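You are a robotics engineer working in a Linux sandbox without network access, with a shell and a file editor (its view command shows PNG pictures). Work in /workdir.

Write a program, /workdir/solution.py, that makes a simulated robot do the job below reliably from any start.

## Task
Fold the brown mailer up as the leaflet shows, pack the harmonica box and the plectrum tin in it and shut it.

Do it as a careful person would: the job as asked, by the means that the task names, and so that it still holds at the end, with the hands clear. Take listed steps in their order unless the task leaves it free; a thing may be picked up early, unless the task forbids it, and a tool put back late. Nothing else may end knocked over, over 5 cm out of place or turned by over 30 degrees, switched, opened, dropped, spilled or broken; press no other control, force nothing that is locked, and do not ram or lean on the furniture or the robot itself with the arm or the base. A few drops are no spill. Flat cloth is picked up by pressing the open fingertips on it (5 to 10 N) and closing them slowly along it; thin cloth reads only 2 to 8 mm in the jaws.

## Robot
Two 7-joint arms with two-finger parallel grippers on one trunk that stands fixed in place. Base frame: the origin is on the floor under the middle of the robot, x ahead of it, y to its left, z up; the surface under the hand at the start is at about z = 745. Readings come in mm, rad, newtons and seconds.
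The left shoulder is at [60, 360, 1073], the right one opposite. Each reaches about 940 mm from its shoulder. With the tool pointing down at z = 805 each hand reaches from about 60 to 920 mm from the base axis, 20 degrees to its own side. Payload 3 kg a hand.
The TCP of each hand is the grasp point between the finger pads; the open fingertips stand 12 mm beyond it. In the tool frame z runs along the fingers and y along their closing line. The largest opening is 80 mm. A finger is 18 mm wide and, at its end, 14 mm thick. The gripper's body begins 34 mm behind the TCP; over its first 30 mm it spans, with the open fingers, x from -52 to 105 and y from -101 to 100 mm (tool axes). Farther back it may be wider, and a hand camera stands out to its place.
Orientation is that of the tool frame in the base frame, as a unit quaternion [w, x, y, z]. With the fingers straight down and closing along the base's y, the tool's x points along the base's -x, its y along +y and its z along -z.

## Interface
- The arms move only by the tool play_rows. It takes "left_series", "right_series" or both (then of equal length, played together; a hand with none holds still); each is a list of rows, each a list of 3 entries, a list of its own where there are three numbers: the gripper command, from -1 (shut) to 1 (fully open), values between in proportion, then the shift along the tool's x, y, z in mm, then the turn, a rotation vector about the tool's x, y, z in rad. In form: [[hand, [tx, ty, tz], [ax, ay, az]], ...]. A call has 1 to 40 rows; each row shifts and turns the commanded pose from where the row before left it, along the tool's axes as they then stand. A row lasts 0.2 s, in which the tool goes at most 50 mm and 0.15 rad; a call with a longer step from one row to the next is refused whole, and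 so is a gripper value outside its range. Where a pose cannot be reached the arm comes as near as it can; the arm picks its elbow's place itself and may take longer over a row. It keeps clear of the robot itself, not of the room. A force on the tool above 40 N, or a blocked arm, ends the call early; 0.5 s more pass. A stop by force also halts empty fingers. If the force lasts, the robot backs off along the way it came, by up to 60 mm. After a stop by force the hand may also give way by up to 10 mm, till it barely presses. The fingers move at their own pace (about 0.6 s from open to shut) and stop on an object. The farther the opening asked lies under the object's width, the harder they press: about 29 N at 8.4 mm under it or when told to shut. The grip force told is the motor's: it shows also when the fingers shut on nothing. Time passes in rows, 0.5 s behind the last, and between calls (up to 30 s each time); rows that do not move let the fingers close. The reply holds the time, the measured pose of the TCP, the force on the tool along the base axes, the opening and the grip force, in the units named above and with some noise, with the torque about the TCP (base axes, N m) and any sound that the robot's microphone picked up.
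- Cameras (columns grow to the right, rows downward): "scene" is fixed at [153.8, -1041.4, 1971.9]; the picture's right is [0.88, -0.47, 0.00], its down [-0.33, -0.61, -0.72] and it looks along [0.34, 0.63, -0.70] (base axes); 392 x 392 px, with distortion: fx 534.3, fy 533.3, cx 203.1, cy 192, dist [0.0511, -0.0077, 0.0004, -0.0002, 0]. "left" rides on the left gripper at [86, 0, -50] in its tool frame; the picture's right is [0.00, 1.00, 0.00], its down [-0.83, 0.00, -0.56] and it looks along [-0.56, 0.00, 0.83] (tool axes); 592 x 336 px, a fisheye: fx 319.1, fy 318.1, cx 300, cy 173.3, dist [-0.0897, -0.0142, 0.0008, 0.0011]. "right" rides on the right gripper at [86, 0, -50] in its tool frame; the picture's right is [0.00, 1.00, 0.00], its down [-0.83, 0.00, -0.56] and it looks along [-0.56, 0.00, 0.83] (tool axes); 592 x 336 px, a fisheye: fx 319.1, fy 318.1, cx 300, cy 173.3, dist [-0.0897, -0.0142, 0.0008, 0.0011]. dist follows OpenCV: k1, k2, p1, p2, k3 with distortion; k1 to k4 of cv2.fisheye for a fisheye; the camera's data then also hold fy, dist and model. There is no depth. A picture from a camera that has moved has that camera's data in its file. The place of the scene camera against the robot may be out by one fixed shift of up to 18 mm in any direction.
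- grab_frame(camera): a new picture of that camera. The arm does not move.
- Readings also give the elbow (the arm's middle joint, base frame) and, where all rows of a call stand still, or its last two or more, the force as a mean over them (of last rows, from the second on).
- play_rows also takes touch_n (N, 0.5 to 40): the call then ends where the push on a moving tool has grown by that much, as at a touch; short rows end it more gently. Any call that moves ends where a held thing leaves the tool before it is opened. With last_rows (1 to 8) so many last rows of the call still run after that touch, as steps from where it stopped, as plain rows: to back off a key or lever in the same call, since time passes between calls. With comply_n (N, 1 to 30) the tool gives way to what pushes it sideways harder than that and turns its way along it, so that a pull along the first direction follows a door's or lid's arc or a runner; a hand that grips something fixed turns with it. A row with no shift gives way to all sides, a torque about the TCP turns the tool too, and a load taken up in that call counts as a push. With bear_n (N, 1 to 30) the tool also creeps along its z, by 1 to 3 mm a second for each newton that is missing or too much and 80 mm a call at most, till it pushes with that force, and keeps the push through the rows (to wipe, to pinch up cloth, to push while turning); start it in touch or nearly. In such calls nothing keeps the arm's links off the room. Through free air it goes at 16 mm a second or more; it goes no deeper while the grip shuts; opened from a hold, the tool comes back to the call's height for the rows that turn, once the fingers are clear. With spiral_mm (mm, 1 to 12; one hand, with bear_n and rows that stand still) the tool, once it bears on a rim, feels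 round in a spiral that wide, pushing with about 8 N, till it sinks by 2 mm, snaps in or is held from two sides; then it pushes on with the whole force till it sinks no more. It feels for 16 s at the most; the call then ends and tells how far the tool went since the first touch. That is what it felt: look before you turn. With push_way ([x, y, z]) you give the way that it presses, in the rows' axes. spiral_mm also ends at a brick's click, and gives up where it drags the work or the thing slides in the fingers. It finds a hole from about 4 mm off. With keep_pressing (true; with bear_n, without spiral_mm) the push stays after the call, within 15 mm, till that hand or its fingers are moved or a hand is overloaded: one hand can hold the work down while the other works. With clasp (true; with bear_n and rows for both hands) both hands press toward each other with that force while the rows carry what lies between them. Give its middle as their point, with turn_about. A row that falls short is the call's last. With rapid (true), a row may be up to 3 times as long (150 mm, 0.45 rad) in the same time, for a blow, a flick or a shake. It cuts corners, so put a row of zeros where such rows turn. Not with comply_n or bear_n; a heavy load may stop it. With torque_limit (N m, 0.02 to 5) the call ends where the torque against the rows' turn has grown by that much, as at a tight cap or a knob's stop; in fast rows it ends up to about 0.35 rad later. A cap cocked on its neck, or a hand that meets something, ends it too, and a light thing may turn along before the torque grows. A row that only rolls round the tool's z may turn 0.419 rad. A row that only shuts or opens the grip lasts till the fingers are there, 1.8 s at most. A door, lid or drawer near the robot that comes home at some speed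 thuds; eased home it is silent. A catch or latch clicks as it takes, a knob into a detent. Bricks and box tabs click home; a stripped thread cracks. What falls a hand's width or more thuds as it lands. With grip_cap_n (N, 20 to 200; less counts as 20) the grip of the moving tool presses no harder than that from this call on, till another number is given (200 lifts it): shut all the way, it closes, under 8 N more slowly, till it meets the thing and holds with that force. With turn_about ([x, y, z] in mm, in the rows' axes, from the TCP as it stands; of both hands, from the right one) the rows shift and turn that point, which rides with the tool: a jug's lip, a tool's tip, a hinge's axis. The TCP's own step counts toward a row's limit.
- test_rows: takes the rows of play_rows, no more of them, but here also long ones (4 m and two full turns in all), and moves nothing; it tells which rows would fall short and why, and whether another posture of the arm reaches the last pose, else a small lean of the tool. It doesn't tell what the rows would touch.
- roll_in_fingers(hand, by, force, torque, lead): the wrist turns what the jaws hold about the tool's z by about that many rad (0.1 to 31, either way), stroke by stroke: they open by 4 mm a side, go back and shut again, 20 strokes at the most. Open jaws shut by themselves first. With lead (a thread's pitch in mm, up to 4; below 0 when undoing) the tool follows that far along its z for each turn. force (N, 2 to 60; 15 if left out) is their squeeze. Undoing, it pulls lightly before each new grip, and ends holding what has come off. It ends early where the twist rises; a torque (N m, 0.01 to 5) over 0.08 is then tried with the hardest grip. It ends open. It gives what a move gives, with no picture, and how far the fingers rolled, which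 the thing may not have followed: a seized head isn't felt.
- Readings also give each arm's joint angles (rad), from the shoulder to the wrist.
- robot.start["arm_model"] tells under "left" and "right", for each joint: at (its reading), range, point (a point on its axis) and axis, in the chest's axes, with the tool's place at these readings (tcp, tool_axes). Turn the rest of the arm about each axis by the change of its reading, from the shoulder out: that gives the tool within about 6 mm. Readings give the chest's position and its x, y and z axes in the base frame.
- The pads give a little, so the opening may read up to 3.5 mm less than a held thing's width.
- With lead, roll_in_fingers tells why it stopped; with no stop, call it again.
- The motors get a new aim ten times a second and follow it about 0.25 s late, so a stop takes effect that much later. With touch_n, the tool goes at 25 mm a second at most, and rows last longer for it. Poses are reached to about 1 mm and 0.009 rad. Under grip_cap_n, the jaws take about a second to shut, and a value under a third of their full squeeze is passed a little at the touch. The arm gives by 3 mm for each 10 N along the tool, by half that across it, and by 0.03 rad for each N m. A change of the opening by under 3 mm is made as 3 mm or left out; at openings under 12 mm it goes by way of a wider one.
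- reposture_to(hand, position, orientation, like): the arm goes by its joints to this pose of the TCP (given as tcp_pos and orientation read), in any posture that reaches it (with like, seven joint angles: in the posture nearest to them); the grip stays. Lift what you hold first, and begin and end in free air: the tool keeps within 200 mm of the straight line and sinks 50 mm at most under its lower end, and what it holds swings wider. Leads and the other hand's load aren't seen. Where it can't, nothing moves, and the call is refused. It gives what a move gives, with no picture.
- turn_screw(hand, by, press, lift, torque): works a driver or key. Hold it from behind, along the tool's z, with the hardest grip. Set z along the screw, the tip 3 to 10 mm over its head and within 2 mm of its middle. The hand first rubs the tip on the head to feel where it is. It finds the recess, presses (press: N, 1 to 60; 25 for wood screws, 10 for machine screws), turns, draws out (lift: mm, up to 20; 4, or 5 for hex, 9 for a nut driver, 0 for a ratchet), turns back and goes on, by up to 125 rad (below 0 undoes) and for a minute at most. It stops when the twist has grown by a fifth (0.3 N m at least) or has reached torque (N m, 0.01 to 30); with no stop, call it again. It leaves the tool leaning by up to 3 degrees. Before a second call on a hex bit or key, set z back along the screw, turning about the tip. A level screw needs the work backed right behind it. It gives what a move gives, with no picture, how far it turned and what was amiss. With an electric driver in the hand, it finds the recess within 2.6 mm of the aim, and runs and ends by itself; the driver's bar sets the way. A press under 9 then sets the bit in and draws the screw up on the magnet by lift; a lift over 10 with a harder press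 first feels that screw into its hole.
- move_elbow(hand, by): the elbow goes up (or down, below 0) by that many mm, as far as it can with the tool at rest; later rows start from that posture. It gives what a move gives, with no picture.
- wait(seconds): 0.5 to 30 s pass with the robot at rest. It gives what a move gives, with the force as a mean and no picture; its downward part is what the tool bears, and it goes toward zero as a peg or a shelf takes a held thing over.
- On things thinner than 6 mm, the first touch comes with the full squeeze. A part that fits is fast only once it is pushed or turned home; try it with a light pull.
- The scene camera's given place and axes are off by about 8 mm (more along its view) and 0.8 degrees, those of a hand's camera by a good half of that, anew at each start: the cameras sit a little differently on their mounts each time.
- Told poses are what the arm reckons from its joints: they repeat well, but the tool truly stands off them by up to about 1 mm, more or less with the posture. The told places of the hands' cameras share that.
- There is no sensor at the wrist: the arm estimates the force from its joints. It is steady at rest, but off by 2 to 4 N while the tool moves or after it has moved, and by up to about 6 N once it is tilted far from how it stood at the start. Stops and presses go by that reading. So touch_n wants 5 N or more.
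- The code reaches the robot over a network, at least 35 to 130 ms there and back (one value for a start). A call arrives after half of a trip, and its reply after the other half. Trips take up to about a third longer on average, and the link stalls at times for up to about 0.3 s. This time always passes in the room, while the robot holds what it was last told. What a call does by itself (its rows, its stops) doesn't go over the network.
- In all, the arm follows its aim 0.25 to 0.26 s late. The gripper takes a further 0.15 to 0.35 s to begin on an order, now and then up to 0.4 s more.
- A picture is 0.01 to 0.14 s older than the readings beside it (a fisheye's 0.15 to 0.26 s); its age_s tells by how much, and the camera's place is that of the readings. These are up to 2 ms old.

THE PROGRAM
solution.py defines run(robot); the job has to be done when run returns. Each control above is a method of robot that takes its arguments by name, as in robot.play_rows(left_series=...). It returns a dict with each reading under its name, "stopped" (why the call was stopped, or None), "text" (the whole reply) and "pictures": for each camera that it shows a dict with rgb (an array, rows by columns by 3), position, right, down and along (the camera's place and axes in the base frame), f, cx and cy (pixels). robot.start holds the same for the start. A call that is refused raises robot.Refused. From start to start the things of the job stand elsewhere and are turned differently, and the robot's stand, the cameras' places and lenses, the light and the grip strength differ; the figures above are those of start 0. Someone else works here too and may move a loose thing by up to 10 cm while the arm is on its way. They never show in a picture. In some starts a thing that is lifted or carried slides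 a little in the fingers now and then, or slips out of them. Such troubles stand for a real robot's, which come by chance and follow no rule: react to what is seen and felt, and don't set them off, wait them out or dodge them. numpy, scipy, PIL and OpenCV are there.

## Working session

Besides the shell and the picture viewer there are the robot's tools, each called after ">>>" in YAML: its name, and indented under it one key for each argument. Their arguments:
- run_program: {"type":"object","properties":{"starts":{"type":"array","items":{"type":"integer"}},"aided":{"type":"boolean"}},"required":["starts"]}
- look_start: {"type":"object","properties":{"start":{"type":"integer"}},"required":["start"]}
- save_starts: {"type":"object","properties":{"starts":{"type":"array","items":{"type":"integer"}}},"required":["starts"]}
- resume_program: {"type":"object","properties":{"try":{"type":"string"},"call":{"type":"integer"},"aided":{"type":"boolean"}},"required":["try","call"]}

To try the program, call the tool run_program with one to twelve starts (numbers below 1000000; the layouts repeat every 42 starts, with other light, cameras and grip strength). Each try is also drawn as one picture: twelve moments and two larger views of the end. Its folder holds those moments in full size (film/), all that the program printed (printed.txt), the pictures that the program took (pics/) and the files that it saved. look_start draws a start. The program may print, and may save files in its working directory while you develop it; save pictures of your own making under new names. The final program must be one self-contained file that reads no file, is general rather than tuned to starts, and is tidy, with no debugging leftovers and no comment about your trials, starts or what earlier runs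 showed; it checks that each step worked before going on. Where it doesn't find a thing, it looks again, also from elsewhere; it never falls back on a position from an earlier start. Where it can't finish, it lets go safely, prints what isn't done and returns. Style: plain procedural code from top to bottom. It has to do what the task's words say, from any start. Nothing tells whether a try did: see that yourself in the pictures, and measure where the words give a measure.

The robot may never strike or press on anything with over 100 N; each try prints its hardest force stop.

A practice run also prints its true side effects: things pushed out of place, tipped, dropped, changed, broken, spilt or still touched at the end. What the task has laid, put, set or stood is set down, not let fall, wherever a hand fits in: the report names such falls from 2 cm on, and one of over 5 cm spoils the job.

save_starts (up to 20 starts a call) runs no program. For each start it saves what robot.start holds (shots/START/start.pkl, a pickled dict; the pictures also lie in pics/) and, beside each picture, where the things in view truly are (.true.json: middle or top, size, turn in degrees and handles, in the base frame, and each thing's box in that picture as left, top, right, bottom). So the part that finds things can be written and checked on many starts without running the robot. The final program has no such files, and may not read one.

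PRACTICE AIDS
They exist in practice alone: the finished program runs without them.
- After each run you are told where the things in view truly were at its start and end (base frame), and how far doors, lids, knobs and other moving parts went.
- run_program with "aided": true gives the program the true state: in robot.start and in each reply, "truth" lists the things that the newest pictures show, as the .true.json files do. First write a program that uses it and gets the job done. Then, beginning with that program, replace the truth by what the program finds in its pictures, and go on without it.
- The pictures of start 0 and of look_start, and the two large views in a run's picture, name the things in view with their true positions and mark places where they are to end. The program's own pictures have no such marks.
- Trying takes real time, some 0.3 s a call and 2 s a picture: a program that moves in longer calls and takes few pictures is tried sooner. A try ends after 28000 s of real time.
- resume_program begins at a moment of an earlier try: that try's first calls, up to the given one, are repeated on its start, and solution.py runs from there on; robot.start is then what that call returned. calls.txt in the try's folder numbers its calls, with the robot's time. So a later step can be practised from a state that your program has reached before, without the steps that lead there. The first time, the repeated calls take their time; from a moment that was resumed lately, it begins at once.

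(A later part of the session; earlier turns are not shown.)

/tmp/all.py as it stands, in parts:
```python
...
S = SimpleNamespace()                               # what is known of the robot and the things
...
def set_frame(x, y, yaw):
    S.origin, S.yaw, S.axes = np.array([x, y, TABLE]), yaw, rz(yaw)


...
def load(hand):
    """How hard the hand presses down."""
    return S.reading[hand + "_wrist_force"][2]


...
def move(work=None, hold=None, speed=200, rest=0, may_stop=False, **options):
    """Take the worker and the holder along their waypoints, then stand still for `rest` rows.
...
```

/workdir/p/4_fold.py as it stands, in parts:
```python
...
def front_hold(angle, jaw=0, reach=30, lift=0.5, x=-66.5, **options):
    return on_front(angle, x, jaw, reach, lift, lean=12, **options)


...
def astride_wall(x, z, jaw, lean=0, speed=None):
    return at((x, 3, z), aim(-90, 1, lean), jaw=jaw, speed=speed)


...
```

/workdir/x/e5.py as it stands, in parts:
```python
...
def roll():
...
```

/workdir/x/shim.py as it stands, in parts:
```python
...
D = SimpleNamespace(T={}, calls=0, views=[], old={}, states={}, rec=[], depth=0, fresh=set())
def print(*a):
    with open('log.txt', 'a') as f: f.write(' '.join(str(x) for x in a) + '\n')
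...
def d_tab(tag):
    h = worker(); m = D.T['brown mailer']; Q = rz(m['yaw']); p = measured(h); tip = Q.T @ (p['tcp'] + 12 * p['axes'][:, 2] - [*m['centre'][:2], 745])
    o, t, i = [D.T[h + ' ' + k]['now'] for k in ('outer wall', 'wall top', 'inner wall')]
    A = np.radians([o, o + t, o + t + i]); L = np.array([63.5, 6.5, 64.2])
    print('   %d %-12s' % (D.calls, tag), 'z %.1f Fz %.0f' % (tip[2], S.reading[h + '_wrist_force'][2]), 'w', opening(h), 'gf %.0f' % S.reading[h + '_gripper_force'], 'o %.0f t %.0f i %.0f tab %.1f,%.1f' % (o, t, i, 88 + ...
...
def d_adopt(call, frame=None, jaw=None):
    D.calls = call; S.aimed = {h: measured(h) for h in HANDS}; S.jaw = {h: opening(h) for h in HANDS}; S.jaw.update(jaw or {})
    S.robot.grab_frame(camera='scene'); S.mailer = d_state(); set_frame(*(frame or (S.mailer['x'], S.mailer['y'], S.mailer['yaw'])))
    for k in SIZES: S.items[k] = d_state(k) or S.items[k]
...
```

```bash
cd /workdir; cat > /tmp/t.py <<'E'
import pickle,glob,re,sys,numpy as np
from scipy.spatial.transform import Rotation as Rot
out={'right':[],'left':[]}
for d in sorted(glob.glob('runs/%s*'%sys.argv[1])):
    log=open(d+'/log.txt').read(); rec=pickle.load(open(d+'/rec.pkl','rb'))
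    m=re.search(r'(\d+) \d+s roll_inner_wall-',log); L=int(m.group(1)) if m else 9999; seen=set()
    for m in re.finditer(r'\n   (\d+) \((11|10|9), 7\)',log):
        a=int(m.group(1)); h='left' if a>L else 'right'; s=-1 if a>L else 1
        if h in seen: continue
        seen.add(h); i=[k for k,e in enumerate(rec) if e['call']==a][0]; o=''
        for e in rec[i-1:i+1]:
            T=e['T']; mm=T['brown mailer']; Q=Rot.from_euler('z',mm['yaw'],degrees=True).as_matrix(); r=e['r']; F=Q.T@r[h+'_wrist_force']
            R=Q.T@Rot.from_quat(np.roll(r[h+'_orientation'],-1)).as_matrix()
            an=[T[h+' '+k]['now'] for k in ('outer wall','wall top','inner wall')]; A=np.radians(np.cumsum(an)); Ls=np.array([63.5,6.5,64.2])
            o+=' | Fx%3d Fy%3d Fz%3d gf%3d w%.1f t%.0f X%.1f'%(F[0]*s,F[1],F[2],r[h+'_gripper_force'],r[h+'_grip_width'],an[1],88+Ls@np.cos(A))
        out[h].append('%s %s %s B%.0f F%.1f'%('ok ' if an[1]>76 else 'NO ',d[5:8]+d[-4:].replace('t',' '),o,T['back wall']['now'],T['front wall']['now']))
for h in out:
    print(h); print('\n'.join(sorted(out[h])[:int(sys.argv[2]) if h=='left' else 99]))
E
python3 /tmp/t.py '05[789]' 12
```

```text
right
NO  057 421  | Fx  1 Fy -2 Fz  3 gf  6 w9.2 t61 X81.8 | Fx  7 Fy -7 Fz 31 gf  6 w9.7 t70 X81.5 B84 F91.3
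NO  057 428  | Fx  0 Fy  0 Fz  3 gf 17 w9.1 t61 X81.9 | Fx  4 Fy -4 Fz 30 gf 17 w9.1 t66 X81.9 B86 F91.1
NO  057 459  | Fx  2 Fy  0 Fz  5 gf  7 w9.0 t61 X82.0 | Fx  5 Fy -3 Fz 29 gf  8 w9.4 t67 X81.8 B82 F91.3
NO  058 420  | Fx  0 Fy -1 Fz  0 gf 10 w9.1 t61 X81.8 | Fx  6 Fy -9 Fz 28 gf 11 w9.4 t67 X81.9 B88 F91.3
NO  058 421  | Fx  2 Fy -2 Fz  6 gf  7 w9.2 t62 X81.9 | Fx  7 Fy -5 Fz 31 gf  7 w9.5 t69 X81.6 B89 F91.3
NO  058 422  | Fx -1 Fy  0 Fz  3 gf 10 w9.2 t61 X82.0 | Fx  5 Fy -8 Fz 30 gf 10 w9.2 t68 X82.0 B87 F91.3
NO  058 428  | Fx  0 Fy  0 Fz  5 gf 14 w9.1 t63 X82.0 | Fx  5 Fy -1 Fz 30 gf 14 w9.1 t68 X81.9 B88 F91.3
NO  058 459  | Fx  0 Fy  0 Fz  4 gf  7 w9.0 t61 X82.0 | Fx  4 Fy -3 Fz 29 gf  8 w9.4 t68 X81.8 B90 F91.3
NO  058 461  | Fx  4 Fy  1 Fz  1 gf  9 w9.0 t61 X81.9 | Fx 10 Fy -4 Fz 30 gf 10 w9.5 t67 X81.6 B86 F91.4
NO  059 421  | Fx  1 Fy  0 Fz  5 gf  6 w9.2 t62 X81.8 | Fx  6 Fy -5 Fz 32 gf  8 w9.7 t71 X81.2 B82 F90.3
NO  059 423  | Fx  8 Fy  0 Fz  6 gf 13 w10.2 t61 X81.8 | Fx 14 Fy  0 Fz 24 gf 15 w10.5 t64 X81.9 B82 F90.2
NO  059 430  | Fx  0 Fy  0 Fz  2 gf 14 w8.9 t61 X81.8 | Fx  5 Fy -5 Fz 28 gf 15 w9.3 t70 X81.9 B82 F90.2
NO  059 432  | Fx  4 Fy  0 Fz  7 gf 15 w9.1 t64 X81.9 | Fx  8 Fy -4 Fz 29 gf 15 w9.3 t68 X82.0 B82 F90.2
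NO  059 433  | Fx  3 Fy -1 Fz  6 gf 10 w9.1 t61 X81.9 | Fx  7 Fy -3 Fz 30 gf 11 w9.2 t69 X81.9 B82 F90.0
NO  059 434  | Fx -1 Fy -1 Fz  1 gf 11 w9.0 t62 X81.9 | Fx  5 Fy -6 Fz 28 gf 12 w9.4 t68 X82.0 B82 F90.1
NO  059 435  | Fx  6 Fy  0 Fz  6 gf 10 w9.3 t67 X81.9 | Fx 11 Fy -4 Fz 30 gf 10 w9.3 t73 X81.9 B83 F90.1
NO  059 436  | Fx  0 Fy -1 Fz  4 gf  7 w9.1 t62 X81.8 | Fx  3 Fy -4 Fz 29 gf  9 w9.7 t71 X81.4 B82 F90.2
NO  059 437  | Fx  2 Fy  0 Fz  6 gf  7 w9.1 t64 X81.9 | Fx  7 Fy -6 Fz 27 gf  8 w9.4 t70 X82.0 B82 F89.9
NO  059 438  | Fx  1 Fy  0 Fz  4 gf  8 w9.2 t64 X81.9 | Fx  6 Fy -3 Fz 26 gf  9 w9.4 t73 X81.7 B82 F90.3
NO  059 459  | Fx  2 Fy  0 Fz  6 gf  9 w9.4 t69 X81.9 | Fx  4 Fy -3 Fz 27 gf  9 w9.4 t76 X82.0 B83 F90.0
NO  059 461  | Fx  5 Fy  0 Fz  3 gf 10 w9.0 t61 X81.8 | Fx 11 Fy -4 Fz 31 gf 11 w9.5 t66 X81.6 B82 F90.4
ok  057 420  | Fx  0 Fy  0 Fz  2 gf 10 w9.1 t64 X81.8 | Fx  2 Fy -8 Fz 27 gf 10 w9.6 t81 X81.9 B87 F91.2
ok  057 424  | Fx -1 Fy  1 Fz  3 gf  8 w9.2 t61 X81.9 | Fx  3 Fy -1 Fz 24 gf 10 w9.5 t81 X82.0 B87 F91.2
ok  057 425  | Fx  3 Fy -1 Fz  6 gf  9 w9.3 t70 X81.9 | Fx  7 Fy -4 Fz 25 gf 11 w9.6 t80 X81.9 B86 F91.1
ok  057 426  | Fx  2 Fy  0 Fz  6 gf 10 w9.1 t61 X81.9 | Fx  7 Fy -3 Fz 25 gf 11 w9.5 t81 X81.9 B87 F91.2
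ok  057 448  | Fx  2 Fy -1 Fz  6 gf  9 w9.0 t61 X81.9 | Fx  7 Fy -4 Fz 27 gf 10 w9.4 t80 X81.9 B87 F91.2
ok  058 425  | Fx  5 Fy  0 Fz  4 gf 10 w9.0 t62 X81.9 | Fx  8 Fy -3 Fz 27 gf 11 w9.6 t81 X81.9 B88 F91.2
ok  058 426  | Fx  1 Fy  0 Fz  6 gf 10 w9.1 t61 X82.0 | Fx  6 Fy -2 Fz 26 gf 11 w9.5 t80 X81.9 B88 F91.1
ok  058 427  | Fx  1 Fy -2 Fz  7 gf  7 w9.4 t67 X82.0 | Fx  4 Fy -6 Fz 24 gf  8 w9.4 t80 X81.9 B88 F91.1
ok  058 429  | Fx  0 Fy  0 Fz  5 gf  9 w9.3 t67 X81.9 | Fx  6 Fy -3 Fz 28 gf  9 w9.4 t80 X82.0 B88 F91.1
ok  058 431  | Fx  2 Fy  0 Fz  3 gf 10 w9.2 t61 X81.9 | Fx  5 Fy -2 Fz 23 gf 11 w9.4 t81 X82.0 B88 F91.2
left
ok  057 420  | Fx  3 Fy -1 Fz  9 gf 12 w9.4 t75 X82.0 | Fx  6 Fy -2 Fz 25 gf 12 w9.6 t81 X81.9 B89 F89.8
ok  057 424  | Fx  0 Fy  0 Fz  7 gf 10 w9.5 t76 X82.0 | Fx  3 Fy  0 Fz 24 gf 10 w9.5 t85 X82.0 B89 F89.7
ok  057 425  | Fx  1 Fy -2 Fz  9 gf 13 w9.6 t80 X81.9 | Fx  5 Fy -3 Fz 28 gf 13 w9.6 t87 X82.0 B89 F89.7
ok  057 426  | Fx  0 Fy  0 Fz  8 gf 11 w9.3 t75 X81.9 | Fx  4 Fy -4 Fz 25 gf 11 w9.5 t83 X82.0 B89 F89.8
ok  057 428  | Fx  0 Fy  0 Fz  6 gf 19 w9.6 t81 X81.9 | Fx  1 Fy  0 Fz 26 gf 18 w9.4 t81 X81.9 B89 F89.7
ok  057 448  | Fx -1 Fy -2 Fz 10 gf 10 w9.4 t80 X81.9 | Fx  3 Fy -3 Fz 26 gf 10 w9.4 t86 X82.0 B89 F89.6
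ok  058 420  | Fx  1 Fy -2 Fz  7 gf 12 w9.4 t77 X81.9 | Fx  4 Fy -5 Fz 25 gf 12 w9.6 t83 X82.0 B89 F89.7
ok  058 422  | Fx  3 Fy -2 Fz  8 gf 13 w9.2 t70 X81.9 | Fx  6 Fy -6 Fz 29 gf 14 w9.6 t82 X81.9 B89 F89.7
ok  058 425  | Fx -2 Fy -1 Fz  8 gf 11 w9.6 t77 X82.0 | Fx  0 Fy -1 Fz 26 gf 11 w9.6 t85 X82.0 B89 F89.6
ok  058 426  | Fx  0 Fy -1 Fz  9 gf 11 w9.5 t80 X81.9 | Fx  1 Fy -2 Fz 25 gf 11 w9.5 t82 X82.0 B89 F89.9
ok  058 427  | Fx -1 Fy  0 Fz 10 gf  7 w9.4 t80 X81.9 | Fx  5 Fy -2 Fz 26 gf  7 w9.4 t88 X81.9 B89 F89.8
ok  058 428  | Fx  1 Fy -2 Fz  8 gf 15 w9.4 t73 X82.0 | Fx  3 Fy -3 Fz 26 gf 15 w9.6 t81 X81.9 B89 F89.8
```

```bash
cd /workdir; cat > x/e.py <<'E'
def fold_side_walls():
    S.side = 1; d_adopt(126); set_frame(461.03, -25.31, -89.04)
    S.aimed = dict(right=astride_wall(82, 27, 18), left=front_hold(92, facing=94.5)); S.jaw = dict(right=18., left=0.); S.holding = True
    def go(tag, *path, **k):
        move(list(path), may_stop=True, **{'rest': 2, **k}); d_tab(tag + ' Fx%.0f F%.1f' % ((S.axes.T @ S.reading['right_wrist_force'])[0], D.T['front wall']['now']))
    go('open', astride_wall(80, 26, 34), speed=40)
    go('press', astride_wall(80, 15, 34), speed=10)
    go('drag', astride_wall(74, 13, 34), speed=10)
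    go('up', astride_wall(75, 26, 34), speed=30)
    go('lean', astride_wall(84, 27, 28, 8), astride_wall(86, 26, 32, 15), speed=60)
    go('pinch', astride_wall(90, 25, 0, 15), speed=15, rest=4)
    go('23', astride_wall(84.8, 23, 7), speed=40, rest=3)
    go('17', astride_wall(84.8, 17, 7), speed=8)
    for lean in (2, 4, 6, 8):
        go('lean%d' % lean, astride_wall(84.8 + 0.21 * lean, 17 - lean / 2, 7, lean), speed=8)
    go('11', astride_wall(84.8, 11, 7), speed=8)
    raise RuntimeError('end')
E
./mk extra=x/e.py resume=059_start461:3
```

```text
resume 059_start461 call 105
```

>>> resume_program:
  try: "059_start461"
  call: 126
  aided: true

```text
start 461: the program ran to its end; ended at 321 s after 14 calls; force stops 0; side effects: band mailer front is still touched; band mailer right side is still touched; band mailer right inner is still touched; band mailer left back ear is still touched; band mailer right roll is still touched; picture: runs/061_start461/film.png
truly, at the start (base frame, mm): brown mailer middle [454.0, -134.0, 746.0], turned -98.0 degrees; harmonica box middle [606.0, 133.0, 756.0], turned 47.0 degrees; brown mailer inside top [458.0, -134.0, 748.0], turned -98.0 degrees; plectrum tin middle [629.0, -355.0, 754.0], turned 94.0 degrees; brown mailer left inner wall middle [481.0, 54.0, 746.0], turned to 0.0 degrees (shut 90.0, open 0.0); brown mailer left wall top middle [476.0, 20.0, 746.0], turned to 0.0 degrees (shut 90.0, open 0.0); brown mailer left outer wall middle [471.0, -15.0, 746.0], turned to -0.0 degrees (shut 90.0, open 0.0); brown mailer right inner wall middle [428.0, -321.0, 746.0], turned to 0.0 degrees (shut 90.0, open 0.0); brown mailer left back ear middle [555.0, -37.0, 746.0], turned to 0.0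 degrees (shut 90.0, open 0.0); brown mailer left front ear middle [384.0, -13.0, 746.0], turned to -0.0 degrees (shut 90.0, open 0.0); brown mailer right wall top middle [433.0, -287.0, 746.0], turned to 0.0 degrees (shut 90.0, open 0.0); brown mailer right outer wall middle [437.0, -252.0, 746.0], turned to -0.0 degrees (shut 90.0, open 0.0); brown mailer right back ear middle [525.0, -255.0, 746.0], turned to 0.0 degrees (shut 90.0, open 0.0); brown mailer right front ear middle [353.0, -230.0, 746.0], turned to -0.0 degrees (shut 90.0, open 0.0); brown mailer left lid wing middle [641.0, -59.0, 746.0], turned to 0.0 degrees (shut 90.0, open 0.0); reel nut middle [390.0, -505.0, 752.0], turned -90.0 degrees
truly, at the end (base frame, mm): brown mailer middle [462.0, -27.0, 746.0], turned -89.0 degrees; harmonica box middle [624.0, 193.0, 756.0], turned -90.0 degrees; plectrum tin middle [629.0, -355.0, 754.0], turned 94.0 degrees; brown mailer right outer wall middle [464.0, -116.0, 778.0], turned to 89.7 degrees (shut 90.0, open 0.0); brown mailer right inner wall middle [464.0, -109.0, 779.0], turned to 97.7 degrees (shut 90.0, open 0.0); brown mailer right front ear middle [433.0, -113.0, 776.0], turned to 89.5 degrees (shut 90.0, open 0.0); brown mailer right wall top middle [464.0, -112.0, 810.0], turned to 82.7 degrees (shut 90.0, open 0.0); brown mailer left front ear middle [429.0, 62.0, 776.0], turned to 79.3 degrees (shut 90.0, open 0.0); brown mailer front wall middle [406.0, -29.0, 778.0], turned to 91.2 degrees (shut 90.0, open 0.0); brown mailer left outer wall middle [459.0, 93.0, 747.0], turned to 0.7 degrees (shut 90.0, open 0.0); brown mailer left back ear middle [492.0, 59.0, 777.0], turned to 89.1 degrees (shut 90.0, open 0.0); brown mailer back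 wall middle [519.0, -26.0, 778.0], turned to 89.6 degrees (shut 90.0, open 0.0); brown mailer right lid wing middle [521.0, -126.0, 865.0], turned to 0.0 degrees (shut 90.0, open 0.0); brown mailer left wall top middle [458.0, 128.0, 747.0], turned to -0.1 degrees (shut 90.0, open 0.0); brown mailer lid middle [518.0, -26.0, 864.0], turned to 0.8 degrees (shut 90.0, open 0.0); brown mailer left inner wall middle [457.0, 162.0, 748.0], turned to 0.1 degrees (shut 90.0, open 0.0)
truly, parts that move: brown mailer left inner wall turns from 90 (shut) to 0 (open) degrees: 0 at the start, 0 to 0.1 on the way, 0.1 at the end; brown mailer left wall top turns from 90 (shut) to 0 (open) degrees: 0 at the start, -0.1 to 0 on the way, -0.1 at the end; brown mailer left outer wall turns from 90 (shut) to 0 (open) degrees: -0 at the start, -0 to 0.7 on the way, 0.7 at the end; brown mailer right inner wall turns from 90 (shut) to 0 (open) degrees: 0 at the start, 0 to 112.7 on the way, 97.7 at the end; brown mailer left back ear turns from 90 (shut) to 0 (open) degrees: 0 at the start, 0 to 90.4 on the way, 89.1 at the end; brown mailer left front ear turns from 90 (shut) to 0 (open) degrees: -0 at the start, -0 to 79.3 on the way, 79.3 at the end; brown mailer right wall top turns from 90 (shut) to 0 (open) degrees: 0 at the start, 0 to 91 on the way, 82.7 at the end; brown mailer right outer wall turns from 90 (shut) to 0 (open) degrees: -0 at the start, -0 to 90.5 on the way, 89.7 at the end
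```

```bash
cd /workdir; cat $(ls -d runs/* | tail -1)/log.txt | cut -c1-170
```

```text
#### step 3 fold_side_walls from call 105
   128 open Fx0 F91.3 z 26.3 Fz 1 w 33.8 gf 0 o 88 t 68 i 88 tab 56.4,9.6 B 90
   129 press Fx2 F91.3 z 21.7 Fz 19 w 33.8 gf 0 o 88 t 77 i 81 tab 58.0,7.7 B 90
   130 drag Fx10 F91.2 z 20.2 Fz 20 w 33.8 gf 0 o 90 t 91 i 64 tab 54.8,6.2 B 91
   131 up Fx-1 F91.2 z 25.8 Fz -0 w 33.8 gf 0 o 89 t 81 i 71 tab 52.1,9.7 B 91
   132 lean Fx-1 F91.2 z 26.2 Fz 0 w 32.0 gf 0 o 89 t 81 i 87 tab 67.9,3.7 B 91
   133 pinch Fx-2 F91.3 z 26.0 Fz 2 w 13.5 gf 21 o 90 t 69 i 111 tab 81.9,3.2 B 90
   134 23 Fx3 F91.3 z 24.2 Fz 3 w 9.2 gf 11 o 90 t 67 i 113 tab 81.9,3.3 B 90
   135 17 Fx3 F91.3 z 22.8 Fz 15 w 9.2 gf 12 o 90 t 68 i 112 tab 82.0,3.2 B 90
   136 lean2 Fx5 F91.3 z 22.5 Fz 19 w 9.5 gf 12 o 90 t 69 i 111 tab 82.0,3.1 B 90
   137 lean4 Fx8 F91.3 z 22.5 Fz 21 w 9.8 gf 13 o 90 t 70 i 110 tab 81.9,3.0 B 90
   !! call 138 ['heard: click, click']
   138 lean6 Fx5 F91.2 z 21.4 Fz 21 w 10.5 gf 15 o 90 t 81 i 100 tab 82.0,1.8 B 90
   139 lean8 Fx5 F91.2 z 21.2 Fz 24 w 11.0 gf 17 o 90 t 83 i 98 tab 82.0,1.6 B 90
   140 11 Fx5 F91.2 z 21.0 Fz 26 w 9.5 gf 12 o 90 t 83 i 98 tab 82.0,1.7 B 90
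140 321s FAILED end |l w3.0 |r F5,-5,26 e3,0,10 w9.5 > F=91 B=90 lfe=79 lbe=89 rfe=90 rbe=88 ro=90 rt=83 ri=98
fold_side_walls:1547 < run:1668
```

```bash
cd /workdir
for s in 420 425 428 426 424 448; do echo $s; sed -n '/step 4/,/fold_tuck\|FAILED/p' runs/057_start$s/log.txt | grep -v "free_card" | cut -c1-130 | head -8; done; grep -h -A1 "hold_top" runs/059_start43[04-8]/log.txt | grep hold_top | cut -c1-120
```

```text
420
#### step 4 fold_lid_flaps from call 200
207 471s fold_wing- |r w2.9 > B=91 lw=95
      seen ok 0.09 2.4,-2.4,0.0 
213 486s hold_top |l F-2,-1,16 e0,2,6 |r w2.9
224 515s fold_wing |l F-1,0,9 e0,1,4 |r F-9,-1,-7 > lw=108 lt=94 li=86 rw=97 M0,-1,16 y-2 t10
      seen ok 0.27 -20.5,3.9,1.1 lw 90/108; tip 0/10
233 536s fold_wing |r F-8,-1,-4 > L=-4 rw=92 M7,5,12 y5 t7
      seen ok 0.13 -11.6,2.7,-0.2 L 5/-4; lw 88/105
425
#### step 4 fold_lid_flaps from call 185
192 441s fold_wing- |r w2.9 > lw=94
      seen ok 0.03 1.4,0.5,-0.8 
198 455s hold_top |l F0,1,17 e1,1,6 |r w2.9
209 484s fold_wing |l F0,0,10 > lw=115 lt=94 li=85 rw=104 M-4,-2,12 y0 t8
      seen ok 0.12 -15.3,-0.2,0.3 L 6/-1; lw 89/115
218 504s fold_wing |l F1,2,6 > L=-6 lw=103 rw=76 M12,2,14 y1 t9
      seen ok 0.13 -15.6,0.5,-0.5 L 4/-6; lw 88/103; tip 0/9
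428
#### step 4 fold_lid_flaps from call 227
234 522s fold_wing- |r w2.9 > B=90 lw=94
      seen ok 0.09 2.0,-1.9,-0.5 
240 536s hold_top |l F1,-2,16 e1,1,6 |r w2.9
251 566s fold_wing |r F-2,7,-1 > lw=112 lt=94 li=85 rw=95 M-2,-1,16 y-1 t10
      seen ok 0.18 -20.4,-2.3,0.4 L 9/-1; lw 90/112; tip 0/10
260 586s fold_wing |r F-2,6,-3 > L=-6 lw=96 rw=85 M19,3,16 y0 t10
      seen ok 0.19 -18.4,0.3,0.2 L 4/-6; lw 89/97; tip 0/10
426
#### step 4 fold_lid_flaps from call 160
167 388s fold_wing- |r w2.9 > B=90 lw=93
      seen ok 0.09 2.1,0.1,0.4 
173 402s hold_top |l F1,-1,16 e0,1,6 |r w2.9
184 429s fold_wing > rw=67 M8,9,0 y5 t0
      seen ok 0.05 -1.5,0.3,0.1 
194 453s fold_tuck M6,42,57 y0 t90
424
#### step 4 fold_lid_flaps from call 202
209 462s fold_wing- |r w3.0 > B=90 lw=94
      seen ok 0.10 3.2,-1.3,-0.0 
216 478s hold_top |l F4,4,16 e2,1,7 |r w3.0 > lw=98 lt=95 li=86 M-3,1,1 y0 t0
227 508s fold_wing |l F4,1,15 e1,1,6 > L=-4 lw=94 rw=96 M-3,-2,3 y-1 t2
      seen ok 0.03 -2.2,-2.4,0.5 
237 532s fold_tuck |l F4,3,15 e2,1,6 M1,3,1 y0 t0
448
#### step 4 fold_lid_flaps from call 208
215 488s fold_wing- |r w2.9 > B=90 lw=94
      seen ok 0.10 1.1,-0.6,-0.3 
222 504s hold_top |l F-1,1,23 e1,2,8 |r w2.9
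233 533s fold_wing |l F-2,2,23 e0,2,7 > rw=93 M1,-1,0 y-1 t0
      seen ok 0.07 -0.9,0.1,-0.1 rw 90/93
243 556s fold_tuck |l F-4,1,18 e0,2,6
199 455s hold_top |l F1,-2,18 e2,2,6 |r w5.3 > lt=94 li=86 M-3,3,1 y-3 t0
238 536s hold_top- |l F2,0,17 e2,2,6 |r F-1,1,19 e-1,2,7 > rw=104
218 508s hold_top |l F-2,-1,18 e1,1,6 |r w5.1 > lt=94 li=86 M-4,3,1 y-3 t0
257 589s hold_top- |l F0,2,17 e2,2,6 |r F1,-2,21 e-1,1,6 > rw=104
182 426s hold_top |l F1,-2,23 e2,1,6 |r w5.3 M-1,2,1 y-3 t0
221 507s hold_top- |l F5,-2,22 e2,1,6 |r F2,0,21 e-1,2,7 > rbe=90 rw=104
181 422s hold_top |l F0,-2,18 e1,1,6 |r w5.2 M-3,2,1 y-3 t0
220 501s hold_top- |l F0,-2,17 e1,1,5 |r F5,0,18 e-1,2,6 > L=-57 rw=104
197 448s hold_top |l F0,-1,20 e2,2,7 |r w5.5 > lt=95 li=86 M-2,1,1 y-2 t0
236 530s hold_top- |l F2,0,16 e2,2,7 |r F0,0,23 e-1,2,7
206 483s hold_top |l F1,-1,22 e2,1,7 |r w5.2 > lt=94 li=86 M-3,2,1 y-3 t0
245 564s hold_top- |l F1,2,21 e1,2,7 |r F2,-1,20 e-1,2,7 > rw=104
```

```bash
cd /workdir && cat p/4_fold.py
```

```text
# ---------------------------------------------------------------- watching and holding the mailer

def near(panel):
    """The name of a panel on the worker's side."""
    return worker() + " " + panel


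def angle_of(panel):
    return S.mailer.get(panel, 0)


def lid_angle():
    """How far the lid leans forward from upright."""
    return angle_of("back") + angle_of("lid") - 90


def look(changed=None):
    """Look at the mailer with the worker, and with the holder if it is free, and take up its frame."""
    views = []
    for place, azimuth in (((190, -30, 250), -30), ((150, -90, 330), -65), ((230, 60, 320), 0)):
        if S.holding:
            move(at(place, aim(azimuth), jaw=80), rest=2)
            settle(worker())
            views.append(shoot(worker()))
        else:
            views += shoot_both(place, aim(azimuth))
        if track(views, changed or {}):
            set_frame(S.mailer["x"], S.mailer["y"], S.mailer["yaw"])
            return
    raise RuntimeError("the mailer does not look as it should")


def back_off():
    """After a move was cut short, take the worker, and a holder that has no hold, up and away."""
    for hand, outward in ((worker(), 1), (holder(), -1))[:1 if S.holding else 2]:
        S.aimed[hand] = measured(hand)
        for point in (by(hand, jaw=max(S.jaw[hand], 30)), by(hand, (15 * outward, 0, 40), speed=40),
                      by(hand, (60 * outward, 0, 110), speed=100)):
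            move_hand(hand, point, rest=2, may_stop=True)


def fold(step, panel, expected, least, also=()):
    """Do a step until a look shows that it has folded a panel by the least angle."""
    for _ in range(3):
        try:
            step()
        except RuntimeError as trouble:
            print("Trouble with the %s: %s" % (panel, trouble))
            back_off()
        S.mailer[panel] = expected
        look({panel: sorted((0, expected + np.copysign(25, expected))), **dict(also)})
        if abs(angle_of(panel)) >= least:
            return
    raise RuntimeError("the %s does not stay folded" % panel)


def hold_flap():
    """Press the holder's side of the blank on the table."""
    axes = aim(180, 15)
    stand_by(holder())
    move(hold=[at((-200, 0, 110), axes, jaw=70), at((-195, 0, 40), axes), at((-195, 0, 10), axes, speed=120)], rest=2)
    bear_down(15)
    S.holding = True


def lift_off_flap():
    move([by(worker(), (0, 0, 12), speed=40), by(worker(), (0, 0, 90), speed=120), at((280, 0, 150), DOWN)])


# ---------------------------------------------------------------- front and back wall

def peg(angle, x=54, lift=0, speed=None):
    """Waypoint with a finger under the tuck flap's side, where it holds lid and back wall at an angle."""
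    c, s = cos_sin(angle)
    below = np.interp(angle, [15, 90, 120, 170], [9, 10, 10, 2])
    axes = aim(-90, 0, np.interp(angle, [115, 165], [-62, -15]))
    return at((x, 56.5 + 203 * c + below * s, 1.5 + 203 * s - below * c + lift), axes, (0, -40, 12), 80, speed)


def start_back_wall():
    """Tip the blank over the table's edge to get a finger under the lid, and crease the back wall."""
    lay_out()
    x = 30 if S.mailer["y"] > 40 else -30
    move([at((220, 200, 160), DOWN), peg(14, 110, 30), peg(14, 100)],
         [at((x, -100, 70), DOWN, jaw=10), at((x, -108, 8), DOWN), at((x, -108, -9), DOWN, speed=30)], rest=1)
    move(peg(14, speed=60))
    axes = aim(-90, -5)
    move(hold=[at((x, -108, 8), DOWN, speed=40), at((x, -100, 35), DOWN),
               at((-15, -15, 35), axes, jaw=80), at((-15, -15, 10), axes, speed=120)], rest=2)
    bear_down(15)
    move([peg(angle, speed=120) for angle in (30, 45, 60, 75)]
         + [peg(50), peg(30), peg(18), peg(18, 100), peg(18, 150, 40)])
    way, axes = S.place["x"] - S.mailer["x"], aim(-90, -3)
    move(hold=[by(holder(), (0, 0, 13), speed=50), at((0, 36, 9), axes, speed=120)], rest=1)
    move(hold=at((0, 38, 3.4), axes, speed=15))
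    for _ in range(3):
        if move(hold=at((0, 50 + way, 3.4), axes, speed=60), may_stop=True):
            break
    move(hold=[at((0, 46 + way, 3.4), axes, speed=40), at((0, 40 + way, 20), axes, speed=60), at((-60, 10 + way, 110), DOWN)])
    x, y = placed(S.mailer, (0, way))
    S.mailer.update(x=x, y=y)
    set_frame(x, y, S.yaw)


def on_front(angle, x, jaw, reach=50, lift=0, lean=0, facing=None, speed=None):
    """Waypoint with the jaws astride the front wall at an angle, `reach` from its crease."""
    c, s = cos_sin(angle)
    axes = rx(90 - (facing or angle)) @ aim(0 if x > 0 else 180, lean)
    return at((x, -56.5 - reach * c, 1.5 + reach * s + lift), axes, TCP, jaw, speed)


def fold_front_wall():
    """Rock the blank onto its lid, which lifts the front wall into the jaws, and bend that past upright."""
    if S.holding:
        S.holding = False
        move(hold=[by(holder(), (0, 0, 12), speed=40), by(holder(), (0, 0, 90), speed=120)])
    stand_by(holder())
    stand_by(worker(), ELBOW_IN)
    c, s = cos_sin(angle_of("back"))
    edge, axes = np.array([40, 56.5 - 163 * c, 1.5 + 163 * s]), rx(32) @ aim(0)
    move([at((220, -40, 190), aim(-30)), at((130, -100, 170), aim(0, 0, 20)), at(edge - 70 * axes[:, 2], axes, TCP, 60)],
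         [at((-40, 100, 70), DOWN, jaw=80), at((-40, 98, 45 * s / c + 14), DOWN), at((-40, 102, 4.5), DOWN, speed=40)])
    move(at(edge, axes, TCP, speed=80))
    move(by(worker(), jaw=18), rest=3)
    move(hold=[at((-40, 102, 70), DOWN, speed=120), at((-220, 40, 140), DOWN)])
    move(by(worker(), jaw=0), rest=4)
    if not 1.5 < opening(worker()) < 17:
        raise RuntimeError("the front wall is not in the jaws")
    move([on_front(62, 40, 0, lift=6), on_front(75, 40, 0, lift=3), on_front(90, 40, 0, lift=3)], speed=80, rest=1)
    if opening(worker()) > 4.5:                         # the wall lies aslant in the jaws; eased, it lets them shut
        move([on_front(angle, 40, 0, lift=3) for angle in (75, 60)], speed=100, rest=3)
        move([on_front(angle, 40, 0, lift=3) for angle in (75, 90)], speed=100)
    move([on_front(angle, 40, 0, lift=3) for angle in (105, 115, 125)], speed=100, rest=1)
    move([on_front(angle, 40, 0, lift=2) for angle in (105, 85, 64)], speed=150)
    hold_flap()
    leave_card((0, -18, 38))
    move([on_front(64, 40, 40, 110), at((200, -60, 170), aim(-30))])


def fold_back_wall():
    """Swing the lid far over, so that the back wall stays nearly upright."""
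    start = angle_of("back") - 7
    stand_by(worker())
    move([at((260, 100, 200), DOWN), peg(start, 120, 30), peg(start, 100), peg(start, speed=60)])
    move([peg(angle) for angle in (35, 50, 65, 80, 95, 110, 125, 140) if angle > start], speed=150, rest=2)
    move([peg(angle) for angle in (125, 110, 95, 80, 65, 60)] + [peg(60, 170)])


# ---------------------------------------------------------------- ears

HAND_CORNERS = np.array([(x, side * y, z) for side in (-1, 1) for x, y, z in (
    (9, 53, 12), (-9, 53, 12), (22, 100, -34), (-22, 100, -34), (29, 100, -48), (-29, 100, -48), (105, 22, -40))])

# An ear's angle, how far from its wall's crease the finger meets it, and the hand's azimuth, pitch and roll.
BACK_EAR_PATH = ((0, 24, 0, 30, -17), (15, 22, -15, 30, -20), (30, 20, -30, 28, -27), (45, 17, -45, 22, -30),
                 (60, 15, -60, 20, -31), (75, 15, -68, 16, -34), (90, 15, -76, 10, -38), (105, 15, -85, 4, -41),
                 (120, 15, -94, 0, -43), (135, 14, -105, 0, -43), (155, 14, -115, 0, -43), (176, 15, -122, 0, -43))
FRONT_EAR_PATH = ((0, 24, -135, 0, -32), (15, 22, -135, -4, -30), (30, 20, -130, -8, -30), (45, 17, -120, -14, -30),
                  (60, 15, -110, -12, -30), (75, 15, -105, -10, -30), (90, 15, -105, -10, -30),
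                  (105, 15, -105, -10, -30), (120, 15, -105, -10, -25), (135, 14, -105, -10, -20),
                  (150, 14, -105, -10, -18))


def touching(place, normal, axes, finger, gap):
    """Where the TCP is when the tip of one wide open finger lies against a panel, whose normal points away from it."""
    corners = np.array([(x, finger * y, 12) for x in (-8.8, 8.8) for y in (40, 40 + FINGER)]) @ axes.T
    ahead = corners @ normal
    contact = np.average(corners, 0, np.exp((ahead - ahead.max()) / 2))
    return place - contact + normal * (contact @ normal - ahead.max() - 1.5 - gap)


def on_ear(end, wall, entry, out=38, gap=0, speed=None):
    """Waypoint with a finger on the outer face of the back (end=1) or front (end=-1) wall's ear."""
    ear, height, *orientation = entry
    c, s = cos_sin(wall + 8 * cos_sin(ear)[0])
    up, inward = np.array([0, end * c, s]), np.array([0, -end * s, c])
    c, s = cos_sin(ear)
    along, normal, axes = [c, 0, 0] + s * inward, c * inward - [s, 0, 0], aim(*orientation)
    tcp = touching([85, end * 56.5, 1.5] + height * up + out * along, normal, axes, -1, gap)
    lowest = (HAND_CORNERS @ axes.T + tcp)[:, 2].min()
    return at(tcp + up * max(0, 10 - lowest) / up[2], axes, TCP, 80, speed)


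def sweep_ear(end, wall, path, approach):
    """Push an ear round until it nearly lies on its wall; it springs back to about a right angle."""
    stand_by(worker(), ELBOW_IN)
    move([approach, on_ear(end, wall, path[0], 105, 10), on_ear(end, wall, path[0], 70, 10),
          on_ear(end, wall, path[0], gap=10, speed=80)])
    move([on_ear(end, wall, entry) for entry in path], speed=90, rest=1)
    move([on_ear(end, wall, entry, gap=2) for entry in path[-2:3:-1]]
         + [on_ear(end, wall, path[4], gap=12), at((220, end * 20, 130), aim(-90, 0, -20))], speed=120)


def fold_back_ear():
    sweep_ear(1, 67, BACK_EAR_PATH, at((300, 80, 150), aim(-45, 15)))


def fold_front_ear():
    sweep_ear(-1, np.clip(angle_of("front"), 50, 68), FRONT_EAR_PATH, at((250, -45, 110), aim(-120, 0, -25)))


# ---------------------------------------------------------------- side walls

def front_hold(angle, jaw=0, reach=30, lift=0.5, x=-66.5, **options):
    return on_front(angle, x, jaw, reach, lift, lean=12, **options)


def close_on_front():
    move(hold=by(holder(), jaw=0), rest=4)
    if not 1.5 < opening(holder()) < 6:
        raise RuntimeError("the front wall is not in the holder's jaws")
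    S.holding = True


def hold_leaning_front():
    """Take the front wall so deep that the holder's body also comes down on the ears beside it."""
    stand_by(holder(), ELBOW_OUT)
    move(hold=[at((-160, -30, 170), aim(-135, 10)), front_hold(72, 70, 50, 70, facing=82),
               front_hold(72, 70, 50, -2, facing=82, speed=80), front_hold(82, 24, 50, speed=60),
               front_hold(82, 10, 38, speed=60)], rest=1)
    move(hold=front_hold(82, 10, speed=10), rest=1)
    close_on_front()


def hold_upright_front():
    stand_by(holder(), ELBOW_OUT)
    move(hold=[at((-160, -30, 170), aim(-135, 10)), front_hold(90, 36, 38, 70, x=-63.5),
               front_hold(90, 36, 38, x=-63.5, speed=80)], rest=1)
    close_on_front()


def let_go_of_front():
    leave_card((8, 0, 66))
    move([at((160, -30, 170), aim(-45, 10)), at((260, 0, 170), DOWN)])


def straighten_walls():
    """Raise the back wall by the lid and turn the front wall upright; the holder's body then keeps the back ear down."""
    stand_by(worker())
    move([at((260, 100, 200), DOWN), peg(45, 150), peg(45)] + [peg(angle, speed=120) for angle in (60, 80, 92)], rest=1)
    move(hold=[front_hold(92, speed=30), front_hold(92, facing=94.5, speed=15)], rest=1)
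    move([peg(80), peg(60), peg(60, 170), at((260, 0, 180), DOWN)])


def under_wall(angle, reach=116, speed=None):
    """Waypoint with the shut fingers under the side wall's flap, which stands at an angle."""
    c, s = cos_sin(angle)
    below = 1.5 + 14 * max(0, cos_sin(60 - angle)[1])
    return at((88 + reach * c + below * s, -4, 1.5 + reach * s - below * c), aim(-90, 9, -30), (0, FINGER, 12), 0, speed)


def raise_side_wall():
    """Tilt the mailer by its front wall to get the worker under the flap, and push that upright."""
    stand_by(worker(), ELBOW_OUT)
    level = by(holder(), speed=40)
    pivot = S.origin + S.axes @ [-88 * S.side, 0, 0]
    tilt = S.axes @ ry(-15 * S.side) @ S.axes.T
    tilted = dict(level, tcp=pivot + tilt @ (level["tcp"] - pivot), axes=tilt @ level["axes"])
    move([under_wall(25, 190), under_wall(19, 145)], tilted, rest=1)
    move(under_wall(19, speed=60))
    move(hold=level, rest=1)
    move([under_wall(angle) for angle in (30, 45, 60, 75)] + [under_wall(90, 105)], speed=100, rest=1)


def over_wall(angle, reach, lean, jaw=46):
    """Waypoint with the leading finger on the inner wall, which is bent by an angle over the upright outer one."""
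    (c, s), (top_c, top_s) = cos_sin(angle), cos_sin(min(0.85 * angle, 90))
    axes, normal = aim(-90, np.interp(angle, [75, 130], [9, 2]), -lean), np.array([c, 0, s])
    edges = np.array([(0, jaw / 2, 12), (0, jaw / 2 + FINGER, 12)])
    clear = edges @ axes.T @ normal
    contact = np.average(edges, 0, np.exp((clear.min() - clear) / 1.5))
    place = [88 - 6.5 * top_s - reach * s, np.interp(angle, [75, 130], [-4, 3]), 65 + 6.5 * top_c + reach * c]
    return at(place + normal * (1.5 + contact @ axes.T @ normal - clear.min()), axes, contact, jaw)


def astride_wall(x, z, jaw, lean=0, speed=None):
    return at((x, 3, z), aim(-90, 1, lean), jaw=jaw, speed=speed)


def roll_inner_wall():
    """Bend the inner wall over and down into the box, until the jaws have both walls between them.

    Stroked from its root outward, it bends at the outer of the two creases first, which lays the wall's top flat.
    """
    move([over_wall(0, 33, 30, jaw) for jaw in (12, 24, 36, 46)], speed=60)
    move([over_wall(*entry) for entry in ((15, 28, 30), (30, 26, 28), (45, 26, 26), (60, 28, 24), (75, 30, 22),
                                          (90, 33, 20), (105, 37, 16), (120, 41, 10), (135, 46, 4, 42))], speed=60, rest=1)
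    for z, jaw in ((30, 34), (28, 26), (27, 18)):
        move(astride_wall(91 - jaw / 2, z, jaw), speed=30, rest=2)
    if opening(worker()) > 25:
        raise RuntimeError("the inner wall is jammed")


def press_wall(*stages):
    """Go through heights and openings astride the side wall. Below 22 mm the palm presses on its top."""
    for z, jaw in stages:
        move(astride_wall(84.8, z, jaw), speed=8 if z < 22 else 40, rest=3, may_stop=True)


def latch_inner_wall():
    """Pinch the walls together and press on their top, until both tabs click into the floor.

    The palm first creases the top flat. Leaning, the jaws get the tabs past the floor. Pinched and
    pressed, the tabs find their slots.
    """
    S.clicks = 0
    for depth in (11, 10, 9):
        move([astride_wall(76, 26, 30, speed=40), astride_wall(76, 14, 30, speed=10)], rest=2, may_stop=True)
        move([astride_wall(76, 26, 30), astride_wall(84, 27, 28, 8), astride_wall(86, 26, 32, 15)], speed=60, may_stop=True)
        move(astride_wall(90, 25, 0, 15), speed=15, rest=4, may_stop=True)
        if opening(worker()) > 20:
            continue
        press_wall((23, 7), (depth, 7), (23, 14.5), (16, 14.5))
        if S.clicks < 2:
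            press_wall((16, 0), (11, 0), (23, 14.5))
        press_wall((12, 14.5))
        if S.clicks >= 2:
            break
    press_wall((24, 30))
    move([astride_wall(84.8, 100, 30, speed=100), at((220, 0, 150), DOWN)])
    if S.clicks < 2:
        raise RuntimeError("the tabs of the %s do not click home" % near("inner wall"))


def fold_side_wall():
    raise_side_wall()
    roll_inner_wall()
    if S.side > 0:
        move(hold=front_hold(90.5, speed=15), rest=1)        # leaning in, the front wall would rub on the inner wall
    latch_inner_wall()
    S.mailer.update({near(panel): 90 for panel in ("outer", "top", "inner", "front ear", "back ear")}, front=90, back=88)
    look()


# ---------------------------------------------------------------- the lid's flaps

WING_AXES = aim(0, 70)


def behind_wing(angle, out, gap=0):
    """Waypoint with a finger on the outer face of a wing of the upright lid."""
    c, s = cos_sin(angle)
    x, y, _ = touching(np.array([77 + out * c, 55 - out * s, 0]), np.array([-s, -c, 0]), WING_AXES, 1, gap)
    return at((x, y, 106), WING_AXES, TCP, 80)


def astride_lid(y, jaw, x=55, speed=None):
    return at((x, y, 102), WING_AXES, jaw=jaw, speed=speed)


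def pinch_wing():
    """Push a wing round and pinch it flat on the lid."""
    reposture(worker(), at((320, -10, 190), DOWN), ELBOW_UP)
    move([at((250, 60, 170), aim(-30, 35)), behind_wing(0, 100, 22), behind_wing(0, 36, 22)])
    move([behind_wing(*entry) for entry in ((0, 36), (20, 38), (40, 40), (60, 40), (80, 40), (100, 40), (115, 38), (130, 33))],
         speed=90, rest=1)
    move([astride_lid(62, 60), astride_lid(57, 40), astride_lid(54, 20)], speed=20, rest=2)
    move(astride_lid(53.5, 0), rest=4)


def leave_wing():
    """Let go of the pinched wing, which springs back to a right angle."""
    move(astride_lid(53.5, 60), rest=3)
    move([astride_lid(60, 80, 110, 80), astride_lid(40, 80, 200)])
    S.mailer[near("wing")] = 92


def fold_wing():
    pinch_wing()
    leave_wing()


def hold_top():
    """Press on the top of the holder's side wall, with the hand lying low beside the box."""
    axes, edge = aim(0, -70), (-8.8, 0, 12)
    stand_by(holder())
    move(hold=[at((-220, -10, 150), ry(-35) @ aim(-45)), at((-190, -10, 120), axes, edge, 60),
               at((-87, -10, 88), axes, edge), at((-87, -10, 73.5), axes, edge, speed=60)], rest=2)
    bear_down(20)
    S.holding = True


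def lift_off_top():
    move([by(worker(), (0, 0, 12), speed=40), by(worker(), (25, 0, 35), speed=80),
          at((220, -10, 150), ry(35) @ aim(-135)), at((260, -10, 170), DOWN)])


def change_sides():
    """Make the holder the worker; the other hand takes over on its own side wall."""
    S.side = -S.side
    hold_top()
    lift_off_top()


def fold_tuck():
    """Pull the lid far back by its tuck flap, held upright, which creases the flap and leaves the box wide open."""
    def holding(lean, jaw=None, lift=0, speed=None):
        c, s = cos_sin(lean)
        return at((0, np.interp(lean, [-3, 30], [57, 61]) + 109.5 * s, 101 + 109.5 * c + lift), aim(0), TCP, jaw, speed)

    start = -3 if abs(lid_angle()) < 12 else -lid_angle()
    move([at((200, 40, 290), aim(0, 20)), holding(start, 60, 60), holding(start, speed=100)], rest=1)
    move(by(worker(), jaw=0), rest=4)
    if not 1.5 < opening(worker()) < 6:
        raise RuntimeError("the tuck flap is not in the jaws")
    move([holding(lean) for lean in (10, 25, 40, 55, 70, 85, 100, 108) if lean > start], speed=110, rest=1)
    move([holding(lean) for lean in (95, 80, 65, 55)], speed=130, rest=1)
    leave_card((0, 0, 60))
    move(at((170, 60, 250), aim(-15)))
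    S.mailer["tuck"] = 54


def square_wings():
    """From between the open lid's wings, push them outward by as much as they are bent too far."""
    c, s = cos_sin(-lid_angle())
    axes, apart = aim(-90, 18), 72 - 40 - FINGER

    def between(x, out=44, speed=None):
        return at((x, 56.5 + 67 * s - out * c, 65 + 67 * c + out * s), axes, jaw=80, speed=speed)

    move([at((80, 10, 220), aim(-60, 15), jaw=80), between(0, 100), between(0, speed=100)], rest=1)
    for side in (1, -1):
        move(between(side * apart), speed=30, rest=2)
    move([between(0), between(0, 100), at((120, 20, 240), aim(-45))])
    S.mailer.update({hand + " wing": 94 for hand in HANDS})
```

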